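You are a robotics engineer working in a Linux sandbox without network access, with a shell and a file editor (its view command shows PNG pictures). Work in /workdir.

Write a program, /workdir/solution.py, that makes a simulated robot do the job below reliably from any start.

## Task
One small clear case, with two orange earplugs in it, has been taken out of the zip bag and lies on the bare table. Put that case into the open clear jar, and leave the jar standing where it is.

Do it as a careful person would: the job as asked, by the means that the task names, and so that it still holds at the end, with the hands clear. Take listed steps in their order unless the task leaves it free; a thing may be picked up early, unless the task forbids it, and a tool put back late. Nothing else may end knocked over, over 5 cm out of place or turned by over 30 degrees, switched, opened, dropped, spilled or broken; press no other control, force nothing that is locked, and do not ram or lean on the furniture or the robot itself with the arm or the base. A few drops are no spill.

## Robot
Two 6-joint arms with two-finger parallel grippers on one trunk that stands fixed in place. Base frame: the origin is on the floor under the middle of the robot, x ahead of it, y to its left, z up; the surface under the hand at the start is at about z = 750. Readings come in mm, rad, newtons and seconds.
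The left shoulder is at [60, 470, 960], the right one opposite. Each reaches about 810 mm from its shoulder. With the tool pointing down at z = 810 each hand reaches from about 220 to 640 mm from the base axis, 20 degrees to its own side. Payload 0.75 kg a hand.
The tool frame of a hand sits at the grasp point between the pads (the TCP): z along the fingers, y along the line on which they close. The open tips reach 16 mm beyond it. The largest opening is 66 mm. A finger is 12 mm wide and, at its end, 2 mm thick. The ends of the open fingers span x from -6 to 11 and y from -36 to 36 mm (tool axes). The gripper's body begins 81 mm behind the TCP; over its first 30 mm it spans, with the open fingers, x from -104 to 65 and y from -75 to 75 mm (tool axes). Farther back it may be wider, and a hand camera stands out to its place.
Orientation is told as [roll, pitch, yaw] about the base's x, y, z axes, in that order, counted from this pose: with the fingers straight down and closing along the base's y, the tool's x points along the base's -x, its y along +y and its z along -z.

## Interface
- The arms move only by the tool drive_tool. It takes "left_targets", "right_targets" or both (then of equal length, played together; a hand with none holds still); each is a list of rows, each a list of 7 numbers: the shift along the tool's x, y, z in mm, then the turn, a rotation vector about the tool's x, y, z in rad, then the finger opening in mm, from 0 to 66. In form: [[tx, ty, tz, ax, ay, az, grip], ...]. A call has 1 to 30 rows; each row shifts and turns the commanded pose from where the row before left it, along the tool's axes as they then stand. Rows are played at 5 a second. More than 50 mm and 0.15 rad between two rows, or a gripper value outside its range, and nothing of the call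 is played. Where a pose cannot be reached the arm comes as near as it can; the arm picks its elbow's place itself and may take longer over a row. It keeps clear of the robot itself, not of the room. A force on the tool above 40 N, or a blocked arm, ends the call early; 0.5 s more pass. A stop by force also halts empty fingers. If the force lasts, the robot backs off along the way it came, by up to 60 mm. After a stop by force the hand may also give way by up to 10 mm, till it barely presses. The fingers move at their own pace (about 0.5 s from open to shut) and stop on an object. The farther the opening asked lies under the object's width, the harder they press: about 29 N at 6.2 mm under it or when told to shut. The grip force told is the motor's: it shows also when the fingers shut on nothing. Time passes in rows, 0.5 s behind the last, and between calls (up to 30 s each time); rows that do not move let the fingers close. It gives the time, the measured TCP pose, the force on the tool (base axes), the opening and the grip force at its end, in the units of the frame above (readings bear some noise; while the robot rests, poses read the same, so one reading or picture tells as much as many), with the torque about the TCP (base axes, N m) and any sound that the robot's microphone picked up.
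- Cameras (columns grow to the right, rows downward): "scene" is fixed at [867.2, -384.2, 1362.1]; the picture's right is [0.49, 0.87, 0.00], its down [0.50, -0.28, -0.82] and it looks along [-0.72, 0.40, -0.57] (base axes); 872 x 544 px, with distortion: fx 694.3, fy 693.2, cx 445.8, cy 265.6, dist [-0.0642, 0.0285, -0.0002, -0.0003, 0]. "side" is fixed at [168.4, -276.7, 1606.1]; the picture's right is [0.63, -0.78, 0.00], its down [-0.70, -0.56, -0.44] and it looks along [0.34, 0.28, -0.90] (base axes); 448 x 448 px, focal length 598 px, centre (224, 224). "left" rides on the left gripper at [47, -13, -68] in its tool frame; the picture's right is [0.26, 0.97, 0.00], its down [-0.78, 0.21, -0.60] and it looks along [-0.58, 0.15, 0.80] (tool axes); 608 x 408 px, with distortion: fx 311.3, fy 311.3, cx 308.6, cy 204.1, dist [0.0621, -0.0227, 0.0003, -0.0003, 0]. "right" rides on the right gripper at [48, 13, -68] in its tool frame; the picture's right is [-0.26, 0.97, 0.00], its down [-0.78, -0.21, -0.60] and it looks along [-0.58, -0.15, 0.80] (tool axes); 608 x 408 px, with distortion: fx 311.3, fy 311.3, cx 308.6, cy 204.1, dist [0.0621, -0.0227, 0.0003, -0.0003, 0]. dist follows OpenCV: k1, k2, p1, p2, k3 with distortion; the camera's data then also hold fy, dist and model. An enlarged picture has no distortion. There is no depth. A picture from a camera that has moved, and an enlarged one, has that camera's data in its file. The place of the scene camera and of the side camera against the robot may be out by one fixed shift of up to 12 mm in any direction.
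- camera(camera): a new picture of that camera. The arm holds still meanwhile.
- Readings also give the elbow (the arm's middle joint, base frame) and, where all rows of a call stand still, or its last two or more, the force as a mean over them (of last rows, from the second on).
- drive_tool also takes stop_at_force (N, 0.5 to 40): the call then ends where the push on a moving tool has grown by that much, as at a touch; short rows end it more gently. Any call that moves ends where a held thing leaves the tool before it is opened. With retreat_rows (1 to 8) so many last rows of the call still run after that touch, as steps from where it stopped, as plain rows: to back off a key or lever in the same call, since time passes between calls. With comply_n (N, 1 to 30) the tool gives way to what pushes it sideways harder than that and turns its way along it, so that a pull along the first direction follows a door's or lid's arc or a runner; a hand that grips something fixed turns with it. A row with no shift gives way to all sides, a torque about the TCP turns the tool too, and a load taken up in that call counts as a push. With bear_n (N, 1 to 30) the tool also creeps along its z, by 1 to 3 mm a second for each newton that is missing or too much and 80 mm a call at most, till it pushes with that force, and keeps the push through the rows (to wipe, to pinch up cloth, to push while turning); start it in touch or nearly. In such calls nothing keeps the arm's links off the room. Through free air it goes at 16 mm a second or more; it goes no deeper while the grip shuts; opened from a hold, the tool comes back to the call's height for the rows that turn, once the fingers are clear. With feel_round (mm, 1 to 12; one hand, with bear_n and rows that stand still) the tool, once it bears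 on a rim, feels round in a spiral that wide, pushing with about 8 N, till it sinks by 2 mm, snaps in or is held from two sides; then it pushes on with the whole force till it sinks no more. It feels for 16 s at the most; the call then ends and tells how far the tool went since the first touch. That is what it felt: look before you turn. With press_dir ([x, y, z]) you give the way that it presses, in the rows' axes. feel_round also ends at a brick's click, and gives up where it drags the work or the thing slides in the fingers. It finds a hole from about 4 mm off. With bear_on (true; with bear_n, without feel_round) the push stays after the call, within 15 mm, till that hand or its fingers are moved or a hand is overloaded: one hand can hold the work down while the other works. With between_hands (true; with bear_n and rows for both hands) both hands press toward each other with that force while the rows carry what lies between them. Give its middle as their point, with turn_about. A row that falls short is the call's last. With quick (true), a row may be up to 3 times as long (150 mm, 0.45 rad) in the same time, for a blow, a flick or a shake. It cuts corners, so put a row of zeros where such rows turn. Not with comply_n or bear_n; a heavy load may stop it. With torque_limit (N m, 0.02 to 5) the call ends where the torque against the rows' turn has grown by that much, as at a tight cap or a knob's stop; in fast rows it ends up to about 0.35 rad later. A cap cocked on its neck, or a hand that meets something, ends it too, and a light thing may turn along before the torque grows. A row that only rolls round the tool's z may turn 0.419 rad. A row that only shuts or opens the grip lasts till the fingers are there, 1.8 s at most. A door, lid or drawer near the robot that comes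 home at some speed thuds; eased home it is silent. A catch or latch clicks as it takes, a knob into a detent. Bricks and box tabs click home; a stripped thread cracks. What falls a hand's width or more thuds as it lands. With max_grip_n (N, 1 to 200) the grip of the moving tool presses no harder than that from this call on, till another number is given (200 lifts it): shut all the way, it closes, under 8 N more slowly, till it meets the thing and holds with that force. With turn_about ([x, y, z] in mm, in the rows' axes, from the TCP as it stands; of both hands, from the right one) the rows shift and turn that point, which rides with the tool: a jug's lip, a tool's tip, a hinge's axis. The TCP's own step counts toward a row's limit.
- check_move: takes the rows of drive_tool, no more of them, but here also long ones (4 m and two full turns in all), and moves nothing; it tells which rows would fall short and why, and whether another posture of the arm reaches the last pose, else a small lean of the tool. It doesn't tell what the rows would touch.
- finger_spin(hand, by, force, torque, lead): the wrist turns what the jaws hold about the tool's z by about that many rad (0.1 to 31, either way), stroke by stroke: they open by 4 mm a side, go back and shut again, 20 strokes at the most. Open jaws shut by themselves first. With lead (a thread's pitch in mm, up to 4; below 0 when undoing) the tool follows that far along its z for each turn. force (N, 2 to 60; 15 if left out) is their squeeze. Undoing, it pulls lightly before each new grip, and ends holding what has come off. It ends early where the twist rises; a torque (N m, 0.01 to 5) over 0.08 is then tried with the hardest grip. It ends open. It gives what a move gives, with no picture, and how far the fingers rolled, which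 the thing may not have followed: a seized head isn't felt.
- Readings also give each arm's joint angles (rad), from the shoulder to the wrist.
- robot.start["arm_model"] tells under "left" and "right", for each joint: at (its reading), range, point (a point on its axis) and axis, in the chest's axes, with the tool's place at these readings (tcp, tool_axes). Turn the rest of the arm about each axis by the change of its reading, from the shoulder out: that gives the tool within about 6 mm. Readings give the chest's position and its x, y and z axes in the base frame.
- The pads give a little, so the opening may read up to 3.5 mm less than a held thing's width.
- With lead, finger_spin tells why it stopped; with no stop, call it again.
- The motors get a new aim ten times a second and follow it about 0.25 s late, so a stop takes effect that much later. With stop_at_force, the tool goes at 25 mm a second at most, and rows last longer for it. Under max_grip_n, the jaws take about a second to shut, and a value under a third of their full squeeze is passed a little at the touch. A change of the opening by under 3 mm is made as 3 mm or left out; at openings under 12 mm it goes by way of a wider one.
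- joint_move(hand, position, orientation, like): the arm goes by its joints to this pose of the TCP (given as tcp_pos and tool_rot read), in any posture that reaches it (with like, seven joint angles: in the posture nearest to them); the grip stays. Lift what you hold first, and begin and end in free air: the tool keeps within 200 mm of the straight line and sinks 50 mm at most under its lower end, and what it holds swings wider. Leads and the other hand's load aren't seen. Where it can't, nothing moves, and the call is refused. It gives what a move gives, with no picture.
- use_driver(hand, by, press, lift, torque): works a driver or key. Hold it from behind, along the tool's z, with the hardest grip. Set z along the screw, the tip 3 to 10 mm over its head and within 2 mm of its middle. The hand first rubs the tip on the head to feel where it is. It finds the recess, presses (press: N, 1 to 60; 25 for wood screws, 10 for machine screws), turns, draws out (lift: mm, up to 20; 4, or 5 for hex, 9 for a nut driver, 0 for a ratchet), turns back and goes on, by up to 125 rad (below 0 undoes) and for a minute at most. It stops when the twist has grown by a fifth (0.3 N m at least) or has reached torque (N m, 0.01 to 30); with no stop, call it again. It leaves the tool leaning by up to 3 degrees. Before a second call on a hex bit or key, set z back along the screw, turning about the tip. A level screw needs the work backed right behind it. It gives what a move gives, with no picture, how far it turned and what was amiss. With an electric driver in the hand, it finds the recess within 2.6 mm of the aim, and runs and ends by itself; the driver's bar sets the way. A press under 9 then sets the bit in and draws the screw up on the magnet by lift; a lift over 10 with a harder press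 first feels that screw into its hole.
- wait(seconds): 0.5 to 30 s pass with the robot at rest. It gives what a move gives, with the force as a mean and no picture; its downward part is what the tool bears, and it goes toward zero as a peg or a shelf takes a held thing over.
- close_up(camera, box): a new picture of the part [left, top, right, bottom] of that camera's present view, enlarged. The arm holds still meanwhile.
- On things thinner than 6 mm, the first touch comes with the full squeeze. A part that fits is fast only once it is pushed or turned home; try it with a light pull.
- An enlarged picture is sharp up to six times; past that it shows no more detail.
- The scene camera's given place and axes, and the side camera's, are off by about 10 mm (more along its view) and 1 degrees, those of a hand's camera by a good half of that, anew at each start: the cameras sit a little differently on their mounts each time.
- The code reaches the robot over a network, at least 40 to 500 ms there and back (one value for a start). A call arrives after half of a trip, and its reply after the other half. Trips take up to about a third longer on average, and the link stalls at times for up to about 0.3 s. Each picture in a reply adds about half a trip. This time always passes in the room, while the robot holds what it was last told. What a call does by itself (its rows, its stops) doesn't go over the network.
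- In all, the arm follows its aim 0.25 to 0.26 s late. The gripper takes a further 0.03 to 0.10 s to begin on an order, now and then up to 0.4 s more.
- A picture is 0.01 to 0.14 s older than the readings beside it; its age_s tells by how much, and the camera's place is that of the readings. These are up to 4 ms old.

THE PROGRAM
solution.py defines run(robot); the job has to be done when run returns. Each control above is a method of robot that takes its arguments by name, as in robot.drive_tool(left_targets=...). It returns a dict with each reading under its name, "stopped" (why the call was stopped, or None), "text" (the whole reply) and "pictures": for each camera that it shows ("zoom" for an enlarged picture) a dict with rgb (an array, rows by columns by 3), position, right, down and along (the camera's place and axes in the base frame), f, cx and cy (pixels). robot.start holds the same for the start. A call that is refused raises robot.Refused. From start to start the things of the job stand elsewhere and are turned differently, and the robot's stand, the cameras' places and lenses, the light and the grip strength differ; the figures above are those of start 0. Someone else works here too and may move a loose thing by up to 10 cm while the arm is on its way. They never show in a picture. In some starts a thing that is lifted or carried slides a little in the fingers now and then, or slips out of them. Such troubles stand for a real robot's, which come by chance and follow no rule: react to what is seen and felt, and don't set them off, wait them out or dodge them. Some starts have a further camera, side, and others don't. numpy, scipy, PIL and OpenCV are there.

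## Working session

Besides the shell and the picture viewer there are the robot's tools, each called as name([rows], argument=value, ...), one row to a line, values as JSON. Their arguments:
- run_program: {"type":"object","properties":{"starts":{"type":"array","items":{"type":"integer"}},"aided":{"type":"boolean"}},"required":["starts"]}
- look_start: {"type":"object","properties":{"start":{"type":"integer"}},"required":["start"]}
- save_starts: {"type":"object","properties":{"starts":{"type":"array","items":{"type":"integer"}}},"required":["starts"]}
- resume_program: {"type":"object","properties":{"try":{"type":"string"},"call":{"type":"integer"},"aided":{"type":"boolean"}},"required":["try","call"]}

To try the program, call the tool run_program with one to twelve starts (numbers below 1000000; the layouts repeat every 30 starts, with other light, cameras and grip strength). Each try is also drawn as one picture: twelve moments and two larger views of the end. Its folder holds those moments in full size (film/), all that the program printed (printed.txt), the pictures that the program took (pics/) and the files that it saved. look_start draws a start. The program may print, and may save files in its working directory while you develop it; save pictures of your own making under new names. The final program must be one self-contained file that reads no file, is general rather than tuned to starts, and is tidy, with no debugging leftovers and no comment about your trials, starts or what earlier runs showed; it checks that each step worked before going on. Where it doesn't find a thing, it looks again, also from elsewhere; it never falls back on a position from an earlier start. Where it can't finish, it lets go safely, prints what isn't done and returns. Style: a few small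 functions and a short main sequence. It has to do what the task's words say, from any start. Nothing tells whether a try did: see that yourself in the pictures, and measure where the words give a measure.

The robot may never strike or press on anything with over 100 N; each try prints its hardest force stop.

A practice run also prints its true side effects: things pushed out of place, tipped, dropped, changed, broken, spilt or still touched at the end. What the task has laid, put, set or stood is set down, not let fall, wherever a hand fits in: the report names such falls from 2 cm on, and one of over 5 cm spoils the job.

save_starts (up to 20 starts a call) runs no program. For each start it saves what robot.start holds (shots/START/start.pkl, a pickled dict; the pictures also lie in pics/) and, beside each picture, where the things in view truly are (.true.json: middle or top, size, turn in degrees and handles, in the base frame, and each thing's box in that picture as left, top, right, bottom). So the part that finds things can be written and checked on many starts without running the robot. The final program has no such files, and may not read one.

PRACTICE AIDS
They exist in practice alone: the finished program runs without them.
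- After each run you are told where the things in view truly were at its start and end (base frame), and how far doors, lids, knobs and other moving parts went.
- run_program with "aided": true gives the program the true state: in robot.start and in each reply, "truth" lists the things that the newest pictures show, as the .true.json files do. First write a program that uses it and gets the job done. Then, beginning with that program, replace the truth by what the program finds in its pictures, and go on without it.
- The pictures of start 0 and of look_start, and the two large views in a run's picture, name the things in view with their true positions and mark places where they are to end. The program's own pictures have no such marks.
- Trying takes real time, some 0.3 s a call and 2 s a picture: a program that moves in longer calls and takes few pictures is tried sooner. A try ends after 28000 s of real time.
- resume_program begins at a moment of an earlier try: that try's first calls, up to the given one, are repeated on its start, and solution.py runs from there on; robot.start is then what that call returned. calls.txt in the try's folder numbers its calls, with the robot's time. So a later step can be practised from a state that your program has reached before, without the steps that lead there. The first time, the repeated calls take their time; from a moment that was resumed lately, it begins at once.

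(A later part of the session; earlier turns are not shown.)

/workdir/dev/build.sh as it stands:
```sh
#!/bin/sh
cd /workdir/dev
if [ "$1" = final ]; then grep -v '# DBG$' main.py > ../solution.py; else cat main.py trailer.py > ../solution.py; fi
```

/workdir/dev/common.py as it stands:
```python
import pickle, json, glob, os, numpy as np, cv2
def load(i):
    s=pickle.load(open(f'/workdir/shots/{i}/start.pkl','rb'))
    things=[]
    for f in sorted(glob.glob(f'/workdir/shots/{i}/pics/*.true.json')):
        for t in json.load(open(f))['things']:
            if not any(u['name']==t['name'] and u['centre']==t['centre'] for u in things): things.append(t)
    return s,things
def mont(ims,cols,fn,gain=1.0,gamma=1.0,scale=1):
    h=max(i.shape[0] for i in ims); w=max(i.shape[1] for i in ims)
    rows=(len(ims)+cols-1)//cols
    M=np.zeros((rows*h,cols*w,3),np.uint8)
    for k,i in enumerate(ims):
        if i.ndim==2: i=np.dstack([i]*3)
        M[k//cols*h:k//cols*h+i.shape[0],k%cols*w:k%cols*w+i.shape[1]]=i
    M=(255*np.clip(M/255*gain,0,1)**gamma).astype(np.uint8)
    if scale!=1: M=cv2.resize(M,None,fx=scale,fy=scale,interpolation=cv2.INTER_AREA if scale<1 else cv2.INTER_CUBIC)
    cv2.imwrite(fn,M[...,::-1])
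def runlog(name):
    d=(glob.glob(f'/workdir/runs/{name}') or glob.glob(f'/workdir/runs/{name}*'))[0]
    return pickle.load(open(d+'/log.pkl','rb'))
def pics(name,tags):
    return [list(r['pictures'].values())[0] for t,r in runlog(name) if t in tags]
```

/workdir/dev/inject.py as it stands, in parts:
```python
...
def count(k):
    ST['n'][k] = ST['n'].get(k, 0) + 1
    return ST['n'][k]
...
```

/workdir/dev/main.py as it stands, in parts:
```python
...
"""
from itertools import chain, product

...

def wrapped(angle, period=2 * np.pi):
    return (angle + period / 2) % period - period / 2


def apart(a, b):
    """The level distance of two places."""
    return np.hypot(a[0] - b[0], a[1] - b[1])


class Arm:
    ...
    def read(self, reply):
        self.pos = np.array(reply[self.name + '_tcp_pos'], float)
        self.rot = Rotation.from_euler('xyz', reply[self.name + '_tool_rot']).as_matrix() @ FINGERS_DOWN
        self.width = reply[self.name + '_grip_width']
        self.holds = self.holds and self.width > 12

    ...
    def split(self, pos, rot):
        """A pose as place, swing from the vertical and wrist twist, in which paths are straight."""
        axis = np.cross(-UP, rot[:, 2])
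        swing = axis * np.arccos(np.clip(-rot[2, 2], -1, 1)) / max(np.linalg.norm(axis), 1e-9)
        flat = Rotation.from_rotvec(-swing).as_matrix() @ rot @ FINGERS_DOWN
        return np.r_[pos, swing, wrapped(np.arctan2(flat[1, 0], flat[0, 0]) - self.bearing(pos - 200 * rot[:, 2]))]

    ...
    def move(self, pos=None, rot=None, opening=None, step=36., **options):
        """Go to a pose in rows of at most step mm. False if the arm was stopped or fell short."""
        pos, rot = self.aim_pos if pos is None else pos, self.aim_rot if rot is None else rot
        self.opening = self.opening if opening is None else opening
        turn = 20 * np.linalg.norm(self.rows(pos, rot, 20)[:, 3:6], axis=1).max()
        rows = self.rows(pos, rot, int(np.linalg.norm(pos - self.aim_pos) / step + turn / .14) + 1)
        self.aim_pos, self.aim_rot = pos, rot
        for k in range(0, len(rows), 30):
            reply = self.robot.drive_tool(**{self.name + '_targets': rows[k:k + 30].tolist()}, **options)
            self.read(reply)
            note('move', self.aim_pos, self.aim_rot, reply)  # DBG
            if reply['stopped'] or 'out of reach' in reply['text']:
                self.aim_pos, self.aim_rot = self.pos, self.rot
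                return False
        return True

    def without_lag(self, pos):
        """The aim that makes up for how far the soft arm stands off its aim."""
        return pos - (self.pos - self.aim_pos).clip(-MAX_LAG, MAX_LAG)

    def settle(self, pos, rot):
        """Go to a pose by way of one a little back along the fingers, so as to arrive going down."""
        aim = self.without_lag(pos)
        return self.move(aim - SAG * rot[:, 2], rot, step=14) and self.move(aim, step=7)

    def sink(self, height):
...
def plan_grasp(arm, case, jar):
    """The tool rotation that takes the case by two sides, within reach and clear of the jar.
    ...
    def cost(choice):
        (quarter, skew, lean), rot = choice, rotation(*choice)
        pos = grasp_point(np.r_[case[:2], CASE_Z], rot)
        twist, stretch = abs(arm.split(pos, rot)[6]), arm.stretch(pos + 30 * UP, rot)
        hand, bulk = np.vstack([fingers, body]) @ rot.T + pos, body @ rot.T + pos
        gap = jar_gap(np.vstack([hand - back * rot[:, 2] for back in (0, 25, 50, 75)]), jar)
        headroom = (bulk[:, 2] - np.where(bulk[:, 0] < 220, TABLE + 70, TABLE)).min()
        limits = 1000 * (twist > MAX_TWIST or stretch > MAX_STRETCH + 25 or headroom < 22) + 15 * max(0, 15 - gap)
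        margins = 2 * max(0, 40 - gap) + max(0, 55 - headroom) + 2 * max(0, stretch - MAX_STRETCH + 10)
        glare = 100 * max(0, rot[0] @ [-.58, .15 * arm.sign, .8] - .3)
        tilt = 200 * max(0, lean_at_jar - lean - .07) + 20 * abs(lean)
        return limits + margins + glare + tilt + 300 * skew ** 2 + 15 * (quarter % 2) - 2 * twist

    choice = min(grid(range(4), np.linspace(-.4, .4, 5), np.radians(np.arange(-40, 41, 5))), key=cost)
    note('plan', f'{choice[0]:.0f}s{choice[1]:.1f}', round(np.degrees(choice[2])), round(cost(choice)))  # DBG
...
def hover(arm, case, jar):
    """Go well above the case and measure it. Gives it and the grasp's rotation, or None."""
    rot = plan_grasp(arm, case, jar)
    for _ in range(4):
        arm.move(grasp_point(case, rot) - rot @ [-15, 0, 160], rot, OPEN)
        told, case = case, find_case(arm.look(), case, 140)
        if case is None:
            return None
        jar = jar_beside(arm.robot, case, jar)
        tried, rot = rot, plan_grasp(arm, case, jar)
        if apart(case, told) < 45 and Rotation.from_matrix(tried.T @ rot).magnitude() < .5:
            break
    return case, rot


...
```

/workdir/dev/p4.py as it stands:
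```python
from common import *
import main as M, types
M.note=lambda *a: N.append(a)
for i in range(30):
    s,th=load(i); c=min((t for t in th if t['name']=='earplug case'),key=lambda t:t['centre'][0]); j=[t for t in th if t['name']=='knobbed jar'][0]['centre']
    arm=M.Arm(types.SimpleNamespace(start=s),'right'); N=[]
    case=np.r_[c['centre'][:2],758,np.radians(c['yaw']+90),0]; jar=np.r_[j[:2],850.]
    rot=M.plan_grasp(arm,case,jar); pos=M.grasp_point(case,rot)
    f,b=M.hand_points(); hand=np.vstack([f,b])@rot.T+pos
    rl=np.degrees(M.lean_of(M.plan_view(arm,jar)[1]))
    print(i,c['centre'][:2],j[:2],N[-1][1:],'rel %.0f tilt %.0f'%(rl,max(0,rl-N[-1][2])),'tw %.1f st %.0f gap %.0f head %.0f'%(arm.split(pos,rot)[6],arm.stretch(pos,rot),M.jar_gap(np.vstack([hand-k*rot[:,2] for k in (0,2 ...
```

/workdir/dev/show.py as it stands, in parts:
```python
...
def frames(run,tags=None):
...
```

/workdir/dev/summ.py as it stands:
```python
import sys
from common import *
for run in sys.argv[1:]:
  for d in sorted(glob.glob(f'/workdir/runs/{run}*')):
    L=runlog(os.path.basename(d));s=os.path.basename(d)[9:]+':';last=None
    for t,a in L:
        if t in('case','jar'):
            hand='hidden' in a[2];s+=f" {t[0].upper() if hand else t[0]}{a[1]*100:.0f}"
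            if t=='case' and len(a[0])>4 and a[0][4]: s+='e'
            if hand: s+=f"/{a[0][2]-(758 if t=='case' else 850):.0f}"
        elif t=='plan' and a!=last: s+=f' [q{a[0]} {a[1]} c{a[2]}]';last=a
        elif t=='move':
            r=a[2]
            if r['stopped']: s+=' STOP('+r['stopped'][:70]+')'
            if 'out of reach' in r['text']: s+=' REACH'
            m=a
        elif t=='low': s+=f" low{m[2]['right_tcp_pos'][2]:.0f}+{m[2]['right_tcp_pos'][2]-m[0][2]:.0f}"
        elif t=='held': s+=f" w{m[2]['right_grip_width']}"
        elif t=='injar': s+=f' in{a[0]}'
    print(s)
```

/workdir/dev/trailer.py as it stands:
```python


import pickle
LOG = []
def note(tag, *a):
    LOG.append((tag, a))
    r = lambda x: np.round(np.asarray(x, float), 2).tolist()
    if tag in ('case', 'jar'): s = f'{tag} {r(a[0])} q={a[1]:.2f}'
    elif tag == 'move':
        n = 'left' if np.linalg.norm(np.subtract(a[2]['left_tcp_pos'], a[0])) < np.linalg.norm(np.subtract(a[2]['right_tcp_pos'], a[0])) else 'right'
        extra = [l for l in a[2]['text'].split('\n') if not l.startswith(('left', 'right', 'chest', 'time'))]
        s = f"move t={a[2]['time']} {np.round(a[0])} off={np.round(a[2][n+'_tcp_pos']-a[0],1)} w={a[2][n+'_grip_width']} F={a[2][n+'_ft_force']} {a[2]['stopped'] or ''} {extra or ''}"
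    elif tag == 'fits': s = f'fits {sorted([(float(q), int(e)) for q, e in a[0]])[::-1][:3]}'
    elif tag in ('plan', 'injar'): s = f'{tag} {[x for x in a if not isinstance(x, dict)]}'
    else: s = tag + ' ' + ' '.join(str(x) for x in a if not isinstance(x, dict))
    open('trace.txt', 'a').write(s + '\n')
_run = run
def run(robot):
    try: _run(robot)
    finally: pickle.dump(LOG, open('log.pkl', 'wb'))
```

View /workdir/dev/m.png

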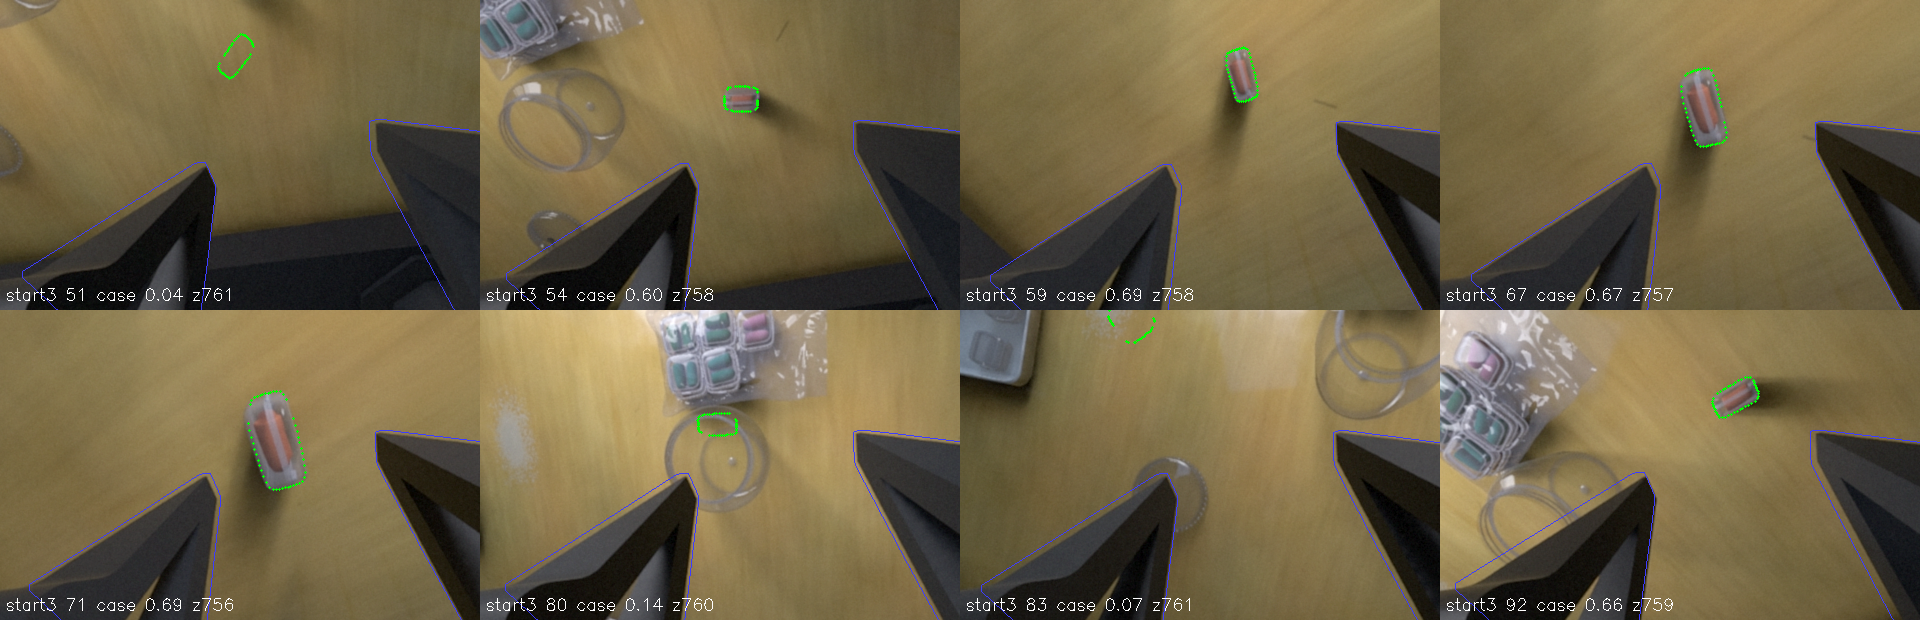

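```bash
cd /workdir/dev && grep -B9 -A9 DROPPED ../runs/020_start3/trace.txt | grep -E '^(move|DROP)' | cut -c1-420; echo; grep -h -B2 -A4 'out of reach' ../runs/019_start2/trace.txt | grep ^move | cut -c1-420; echo; grep -h -B1 -A4 'stopped' ../runs/014_start700222/trace.txt ../runs/015_start6042/trace.txt | grep ^move | cut -c1-520; grep -l 'out of reach\|stopped' ../runs/*/trace.txt
```

```text
move t=42.8 [ 453. -273.  770.] off=[1.3 0.9 2.6] w=35.9 F=[-5.9, -6.9, 5.7]  
move t=45.1 [ 421. -263.  807.] off=[ 2.  -1.4 -8.9] w=35.9 F=[9.1, 6.4, -10.3]  
move t=47.6 [ 421. -263.  934.] off=[ -2.6  -2.8 -13.1] w=35.9 F=[-0.1, -0.1, -9.1]  
move t=50.8 [ 471. -280.  876.] off=[-0.6 -0.3  0.8] w=35.9 F=[-22.2, -5.3, 0.6]  
move t=53.1 [ 471. -280.  806.] off=[1.5 1.4 3.5] w=35.9 F=[-8.6, -2.1, 3.2]  
move t=55.6 [ 470. -281.  773.] off=[2.1 2.5 4.4] w=35.5 F=[-5.3, -2.2, 4.7]  
move t=57.5 [ 470. -281.  773.] off=[2.  2.6 4.2] w=40.6 F=[4.1, 1.5, -0.6]  
move t=59.0 [ 470. -281.  773.] off=[1.9 2.6 4.2] w=58.5 F=[4.1, 0.9, -1.0]  
DROPPED 
move t=61.6 [ 513. -293.  827.] off=[-0.2  1.3  0.3] w=58.5 F=[-31.0, -7.4, 3.1]  
move t=62.5 [ 513. -293.  827.] off=[0.1 1.3 0.3] w=58.5 F=[-30.2, -6.2, 1.2]  
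move t=64.6 [ 513. -293.  925.] off=[ -4.8  -0.3 -36.2] w=58.5 F=[-1.7, 0.3, -7.1]  
move t=68.2 [ 300. -380. 1080.] off=[-2.4  1.8  7.3] w=58.5 F=[11.3, 3.2, 5.1]  
move t=77.8 [ 495. -149. 1007.] off=[-35.3 -41.1  32.8] w=58.5 F=[-14.3, -11.9, -8.2]  
move t=79.7 [ 495. -149. 1007.] off=[-1.3 -1.8 23. ] w=58.5 F=[-18.5, -15.7, -9.5]  


move t=50.5 [ 431. -258.  817.] off=[ -6.2  -3.  -13.5] w=34.7 F=[-1.3, -2.0, -9.1]  
move t=52.9 [ 431. -258.  939.] off=[ -3.2  -1.  -71.1] w=0.0 F=[-3.1, -2.3, -0.9] stopped in row 5 (right hand): the held thing left the tool; the commanded pose is now the measured one ['stopped in row 5 (right hand): the held thing left the tool; the commanded pose is now the measured one']
move t=54.3 [ 428. -259.  867.] off=[0. 0. 0.] w=58.2 F=[-1.0, -1.2, 0.3]  
move t=55.6 [ 428. -259.  925.] off=[ -2.4  -1.1 -13.9] w=58.2 F=[-1.1, 0.6, -8.7]  
move t=61.4 [ 300. -380. 1080.] off=[ 2.1  1.4 -4.8] w=58.2 F=[6.6, 3.0, -2.0]  
move t=67.9 [ 487. -104.  916.] off=[ 0.8 -0.5  6. ] w=34.0 F=[3.0, 2.5, 5.7]  
move t=69.2 [ 487. -104.  904.] off=[ 0.5 -0.1 16.6] w=0.0 F=[3.8, 3.7, 0.1] stopped in row 1 (right hand): the held thing left the tool; the commanded pose is now the measured one ['heard: thud', 'stopped in row 1 (right hand): the held thing left the tool; the commanded pose is now the measured one']
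move t=76.0 [ 300. -380. 1080.] off=[ 43.   60.1 -35.3] w=0.0 F=[11.8, 7.3, 3.4]  
move t=78.5 [ 300. -380. 1080.] off=[ 4.2  0.7 -0.4] w=0.0 F=[11.9, 4.8, 6.3]  
../runs/008_start129/trace.txt
../runs/011_start4/trace.txt
../runs/012_start29/trace.txt
../runs/014_start700222/trace.txt
../runs/015_start6042/trace.txt
```

```bash
cd /workdir/dev && python - <<'E'
from common import *
for d in sorted(glob.glob('/workdir/runs/0[012]*')):
    n=os.path.basename(d)
    if not os.path.exists(d+'/log.pkl') or int(n[:3])<8: continue
    ms=[a for t,a in runlog(n) if t=='move']
    for k,a in enumerate(ms):
        if 'out of reach' in a[2]['text']:
            print(n,k,[l for l in a[2]['text'].split('\n') if 'reach' in l])
            for b in ms[max(k-1,0):k+4]: print('    ',b[2]['time'],np.round(b[0]),np.round(b[2]['right_tcp_pos']-b[0],1),np.round(b[2]['right_joint angles'],2))
s,_=load(3); print(s['arm_model']['right']['range'])
E
```

```text
010_start3033 9 ['right hand out of reach, approached as far as the arm can: row 9 (row 9: the arm is stretched; short by 13.0 mm and 0.017 rad)']
     32.3 [ 455. -287.  939.] [ -2.6   0.8 -16. ] [0.44 0.34 0.   1.56 0.   1.27 2.28]
     34.8 [ 566. -154.  949.] [-5.  -9.9  4.8] [0.54 1.01 0.   0.28 0.04 1.78 2.57]
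     38.0 [ 535. -125.  920.] [ -3.5   0.8 -24.5] [0.62 0.96 0.   0.56 0.03 1.59 2.65]
     40.5 [ 505. -103.  905.] [ -3.    0.  -25.7] [0.68 0.89 0.   0.76 0.03 1.47 2.71]
     42.6 [ 507. -102.  890.] [ -3.3   0.7 -16.4] [0.68 0.89 0.   0.78 0.03 1.44 2.71]
010_start3158 9 ['right hand out of reach, approached as far as the arm can: row 9 (row 9: the arm is stretched; short by 7.0 mm and 0.017 rad)']
     29.9 [ 453. -280.  939.] [ -2.2  -1.3 -14.9] [ 0.45  0.35  0.    1.56 -0.    1.27  2.25]
     32.3 [ 571. -154.  948.] [-4.4 -4.2 -3.2] [0.53 1.03 0.   0.27 0.06 1.75 2.59]
     35.1 [ 532. -124.  921.] [ -0.1  -2.2 -18.8] [0.61 0.89 0.   0.68 0.05 1.51 2.65]
     37.5 [499. -96. 905.] [ -1.   -1.8 -18.6] [0.69 0.84 0.   0.84 0.04 1.4  2.72]
     39.4 [503. -98. 893.] [ -2.3   0.6 -10.6] [0.69 0.84 0.   0.85 0.04 1.37 2.72]
010_start3190 12 ['right hand out of reach, approached as far as the arm can: row 11 (row 11: the arm is stretched; short by 8.0 mm and 0.035 rad)']
     48.6 [ 482. -250.  942.] [ -2.3   0.8 -16.9] [0.41 0.45 0.   1.4  0.18 1.3  1.72]
     51.6 [ 569. -163.  949.] [-4.4 -6.  -0.1] [0.52 1.02 0.   0.28 0.05 1.78 2.56]
     55.1 [ 537. -127.  920.] [ -2.  -2. -22.] [0.61 0.96 0.   0.56 0.04 1.6  2.63]
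     57.9 [ 505. -100.  905.] [ -1.5  -1.3 -21.9] [0.68 0.9  0.   0.74 0.04 1.48 2.7 ]
     60.4 [ 506. -100.  890.] [ -2.1  -0.  -14.5] [0.68 0.89 0.   0.77 0.04 1.44 2.7 ]
010_start3253 9 ['right hand out of reach, approached as far as the arm can: row 12 (row 12: the arm is stretched; short by 3.0 mm and 0.0 rad)']
     32.8 [ 387. -202.  940.] [ -2.3  -1.3 -15.6] [ 0.69  0.3   0.    1.63 -0.    1.25  1.92]
     35.9 [ 577. -160.  948.] [-3.5  1.   3. ] [0.52 1.01 0.   0.3  0.07 1.71 2.58]
     39.4 [ 534. -130.  920.] [ -0.   -3.4 -23.6] [0.6  0.84 0.   0.79 0.07 1.42 2.64]
     42.1 [502. -98. 905.] [  1.5  -3.5 -23.9] [0.68 0.83 0.   0.88 0.05 1.34 2.72]
     44.3 [503. -98. 890.] [  1.7  -1.8 -16.7] [0.68 0.82 0.   0.91 0.05 1.3  2.72]
016_start3 19 ['right hand out of reach, approached as far as the arm can: row 6 (row 6: joint 5 at its end (1 is at the shoulder); short by 8.0 mm and 0.0 rad)']
     57.8 [ 514. -293.  826.] [0.8 1.5 1. ] [0.24 1.18 0.   0.53 0.36 2.04 0.57]
     59.6 [ 514. -293.  924.] [ -3.7   0.  -42.1] [0.24 1.15 0.   0.42 0.41 2.21 0.65]
     63.3 [ 300. -380. 1080.] [-3.3  0.8  7.2] [ 0.37 -0.37  0.    1.85 -0.    1.62  0.38]
     71.8 [ 535. -156. 1007.] [-2.4 -4.  24.1] [0.55 0.62 0.   0.77 0.1  1.52 2.62]
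     76.5 [ 441. -104. 1010.] [ 0.4 -1.4 14.4] [ 0.77  0.63  0.    0.76 -0.01  1.71  2.69]
019_start2 29 ['right hand out of reach, approached as far as the arm can: row 23 (row 23: the arm is stretched; short by 3.0 mm and 0.07 rad)']
     79.3 [ 534. -400.  931.] [-4.3  2.7 -2.5] [ 0.18  0.36  0.    1.53 -0.06  1.1  -2.7 ]
     90.4 [ 593. -401.  931.] [-9.7  2.1 -5.2] [ 0.1   1.09  0.    0.23  0.1   2.1  -0.03]
     99.7 [ 568. -400.  934.] [  0.1  -0.9 -14.4] [ 0.13  0.62  0.    1.12  0.    1.43 -2.62]
     110.3 [ 580. -398.  934.] [-0.3  0.3  2.1] [0.11 0.92 0.   0.53 0.08 1.93 0.3 ]
     117.1 [ 586. -401.  877.] [1.1 0.7 6.3] [0.1  0.95 0.   0.65 0.08 1.78 0.29]
020_start3 19 ['right hand out of reach, approached as far as the arm can: row 7 (row 7: joint 5 at its end (1 is at the shoulder); short by 15.0 mm and 0.0 rad)']
     62.5 [ 513. -293.  827.] [0.1 1.3 0.3] [0.24 1.14 0.   0.6  0.36 2.   0.56]
     64.6 [ 513. -293.  925.] [ -4.8  -0.3 -36.2] [0.24 1.11 0.   0.47 0.41 2.2  0.65]
     68.2 [ 300. -380. 1080.] [-2.4  1.8  7.3] [ 0.37 -0.37  0.    1.85  0.    1.62  0.38]
     77.8 [ 495. -149. 1007.] [-35.3 -41.1  32.8] [ 0.63  0.36  0.    1.15 -0.06  1.5  -2.23]
     79.7 [ 495. -149. 1007.] [-1.3 -1.8 23. ] [ 0.66  0.56  0.    0.86 -0.06  1.57 -2.76]
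[[-3.05433, 3.05433], [-1.81514, 1.22173], [0.0, 0.0], [0.03491, 3.10669], [-3.05433, 3.05433], [-1.8326, 2.19911], [-3.05433, 3.05433]]
```

```bash
cd /workdir/dev && python - <<'E'
s=open('main.py').read()
def rep(a,b,n=1):
    global s
    assert s.count(a)==n,(a,s.count(a))
    s=s.replace(a,b)
rep('''            if reply['stopped'] or 'out of reach' in reply['text']:
                self.aim_pos, self.aim_rot = self.pos, self.rot
                return False
        return True
''','''            if reply['stopped'] or 'out of reach' in reply['text']:
                self.aim_here(reply)
                return False
        return True

    def aim_here(self, reply):
        """Make the measured pose the aim. A stop does that itself, a row that falls short does not."""
        self.aim_pos, self.aim_rot = self.pos, self.rot
        if not reply['stopped']:
            pos, rot, joints = (reply[self.name + key] for key in ('_tcp_pos', '_tool_rot', '_joint angles'))
            with suppress(self.robot.Refused):
                self.read(self.robot.joint_move(hand=self.name, position=pos, orientation=rot, like=joints))
                note('resync', np.round(self.pos - self.aim_pos, 1))  # DBG
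''')
rep("from itertools import","from contextlib import suppress\nfrom itertools import")
rep('''def wrapped(angle''','''def alike(rot, other):
    return Rotation.from_matrix(rot.T @ other).magnitude() < .5


def wrapped(angle''')
rep('''        tilt = 200 * max(0, lean_at_jar - lean - .07) + 20 * abs(lean)
        return limits + margins + glare + tilt + 300 * skew ** 2 + 15 * (quarter % 2) - 2 * twist
''','''        tilt = 200 * max(0, lean_at_jar - lean - .07) + 20 * abs(lean)
        sides = 300 * skew ** 2 + 15 * (quarter % 2)
        return limits + margins + glare + tilt + sides - 2 * twist - 8 * alike(rot, arm.rot)
''')
rep('''        tried, rot = rot, plan_grasp(arm, case, jar)
        if apart(case, told) < 45 and Rotation.from_matrix(tried.T @ rot).magnitude() < .5:
''','''        rot = plan_grasp(arm, case, jar)
        if apart(case, told) < 45 and alike(rot, arm.rot):
''')
open('main.py','w').write(s)
E
time python p4.py | awk '{print $1,$6,$7,$8,$12}' | tr '\n' ';'; cat main.py trailer.py inject2.py > ../solution.py
```

```text
0 ('0s0.0', 15, 2) 4;1 ('0s0.0', 15, 4) 4;2 ('2s0.0', 15, 4) 4;3 ('2s0.0', 5, -2) 4;4 ('0s0.0', 25, 21) 6;5 ('3s0.0', 20, 19) 0;6 ('2s0.0', 15, 4) 4;7 ('2s0.0', 15, -3) 4;8 ('0s0.0', 5, -2) 4;9 ('3s0.0', 25, 30) 0;10 ('2s0.0', 20, 2) 0;11 ('0s0.0', 15, 2) 4;12 ('2s0.2', 20, 19) 0;13 ('2s0.0', 10, 0) 0;14 ('2s0.0', 15, 2) 4;15 ('2s0.0', 30, 31) 1;16 ('1s0.0', 20, 25) 0;17 ('0s0.0', 20, 3) 0;18 ('2s0.0', 15, 3) 4;19 ('2s0.0', 30, 63) 14;20 ('0s0.0', 15, 3) 4;21 ('2s0.0', 15, 2) 4;22 ('2s0.0', 5, -2) 4;23 ('2s0.0', 20, -2) 0;24 ('3s0.0', 30, 44) 0;25 ('2s0.0', 5, -1) 4;26 ('2s0.0', 20, 8) 0;27 ('2s0.0', 0, -4) 0;28 ('0s0.0', 20, -2) 1;29 ('1s-0.2', 30, 91) 14;
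real	0m2.049s
user	0m2.141s
sys	0m0.093s
```

run_program(starts=[3], aided=true)

```text
start 3: the program ran to its end; ended at 169 s after 80 calls; force stops 0; side effects: none; picture: runs/021_start3/film.png
truly, at the start (base frame, mm): earplug case middle [459.0, -280.0, 755.0], turned -18.0 degrees; knobbed jar middle [505.0, -98.0, 800.0], turned -160.0 degrees; jar lid middle [350.0, 60.0, 772.0], turned 180.0 degrees; case lid middle [594.0, -63.0, 784.0], turned to -0.0 degrees (shut 0.0, open 170.0); earplug middle [593.0, -56.0, 775.0], turned -177.0 degrees; case lid middle [453.0, 292.0, 769.0], turned to -0.0 degrees (shut 0.0, open 170.0); earplug middle [595.0, -70.0, 775.0], turned 3.0 degrees; earplug case middle [594.0, -63.0, 773.0], turned -90.0 degrees; case lid middle [594.0, -59.0, 766.0], turned to -0.0 degrees (shut 0.0, open 170.0); earplug middle [586.0, -61.0, 758.0], turned -81.0 degrees; case lid middle [596.0, -100.0, 784.0], turned to -0.0 degrees (shut 0.0, open 170.0); spare case middle [453.0, 292.0, 759.0], turned -96.0 degrees; earplug middle [589.0, -102.0, 775.0], turned -80.0 degrees; case lid middle [505.0, 285.0, 769.0], turned to -0.0 degrees (shut 0.0, open 170.0); earplug case middle [594.0, -60.0, 756.0], turned -174.0 degrees; earplug middle [600.0, -58.0, 758.0], turned 99.0 degrees
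truly, at the end (base frame, mm): earplug case middle [506.0, -95.0, 769.0], turned -158.0 degrees; knobbed jar middle [505.0, -98.0, 800.0], turned -160.0 degrees; case lid middle [454.0, 372.0, 769.0], turned to -0.0 degrees (shut 0.0, open 170.0); case lid middle [453.0, 292.0, 769.0], turned to -0.0 degrees (shut 0.0, open 170.0); spare case middle [454.0, 372.0, 759.0], turned -83.0 degrees; spare case middle [453.0, 292.0, 759.0], turned -96.0 degrees; case lid middle [507.0, 368.0, 769.0], turned to -0.0 degrees (shut 0.0, open 170.0); sorting tray middle [480.0, 330.0, 761.0], turned -88.0 degrees; spare case middle [507.0, 368.0, 759.0], turned -92.0 degrees; case lid middle [505.0, 285.0, 769.0], turned to -0.0 degrees (shut 0.0, open 170.0); spare case middle [505.0, 285.0, 759.0], turned -87.0 degrees; spare zip bag middle [477.0, 603.0, 751.0]
truly, parts that move: case lid turns from 0 (shut) to 170 (open) degrees: -0 at the start, -0 to -0 on the way, -0 at the end; case lid turns from 0 (shut) to 170 (open) degrees: -0 at the start, -0 to -0 on the way, -0 at the end; case lid turns from 0 (shut) to 170 (open) degrees: -0 at the start, -0 to -0 on the way, -0 at the end; case lid turns from 0 (shut) to 170 (open) degrees: -0 at the start, -0 to -0 on the way, -0 at the end; case lid turns from 0 (shut) to 170 (open) degrees: -0 at the start, -0 to -0 on the way, -0 at the end; case lid turns from 0 (shut) to 170 (open) degrees: -0 at the start, -0 to -0 on the way, -0 at the end; case lid turns from 0 (shut) to 170 (open) degrees: -0 at the start, -0 to -0 on the way, -0 at the end; case lid turns from 0 (shut) to 170 (open) degrees: -0 at the start, -0 to -0 on the way, -0 at the end
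mode ('edge',)
The case is in the jar.
```

```bash
cd /workdir/dev && python summ.py 021 | cut -c1-700; grep -B2 -A3 resync ../runs/021*/trace.txt | cut -c1-150; python - <<'E'
from show import *
fr=frames('021_start3'); mont(fr[-12:],4,'m.png')
E
```

```text
3: j55 c81 [q2s0.0 10 c-1] C78/5 j56 c80 [q2s0.0 5 c-11] C55/4 C54/3 C62/3 low773+3 w36.3 REACH c11 C14e/4 C12e/2 C5e/3 C61e/0 [q2s0.0 10 c-1] C71e/-0 j55 c41 [q2s0.0 5 c-10] C70e/-1 C71e/-1 low768+-0 w16.8 J69/-7 J67/-5 J58/-2 J57/-2 J71/-2 in8
move t=60.2 [ 512. -293.  827.] off=[ 0.7  2.  -0.5] w=58.1 F=[-29.4, -6.7, 2.0]  
move t=62.3 [ 512. -293.  925.] off=[ -4.2   0.6 -36. ] w=58.1 F=[5.2, 1.2, -7.7]  
resync [-0.8 -0.1 -4.2]
move t=67.0 [ 300. -380. 1080.] off=[ 2.1  1.7 -7.4] w=58.1 F=[12.0, 3.4, 4.5]  
fits [(0.11, 0), (0.09, 0), (0.07, 0)]
case [636.31, 306.75, 761.57, 1.73, 0.0] q=0.11
```

View /workdir/dev/m.png

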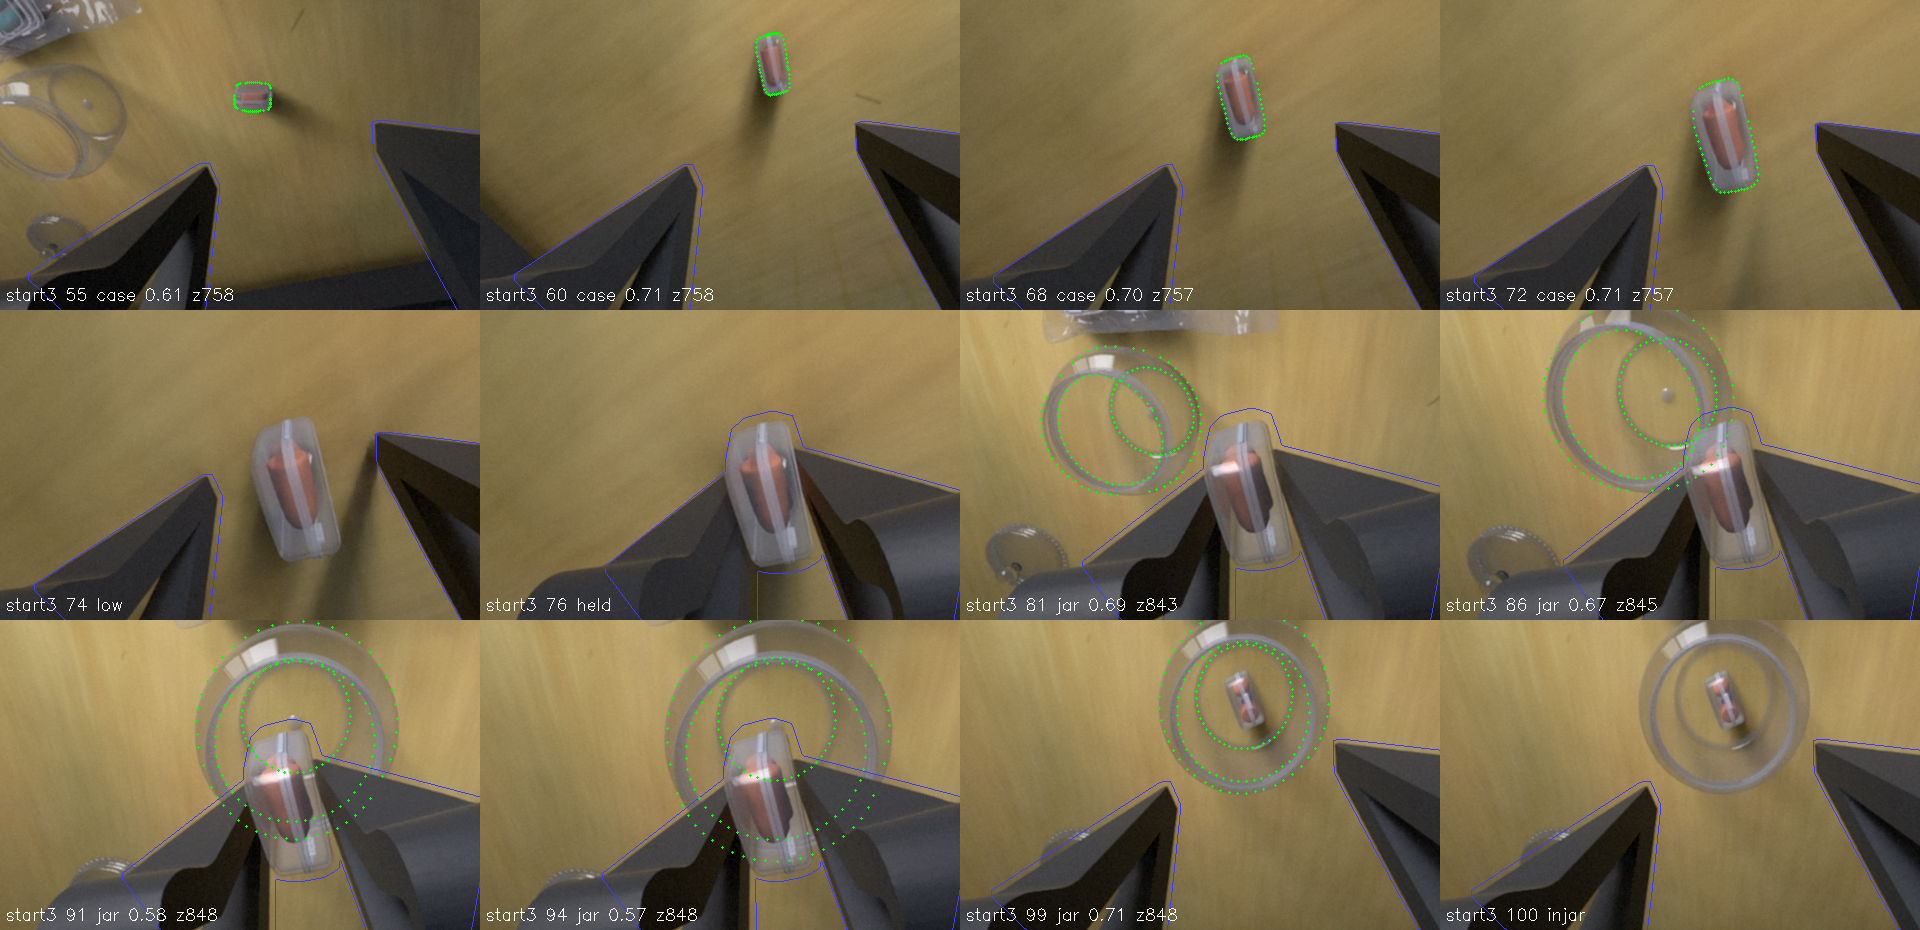

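```bash
cd /workdir/dev && ./build.sh && tail -3 ../solution.py
```

```text
def run(robot):
    try: _run(robot)
    finally: pickle.dump(LOG, open('log.pkl', 'wb'))
```

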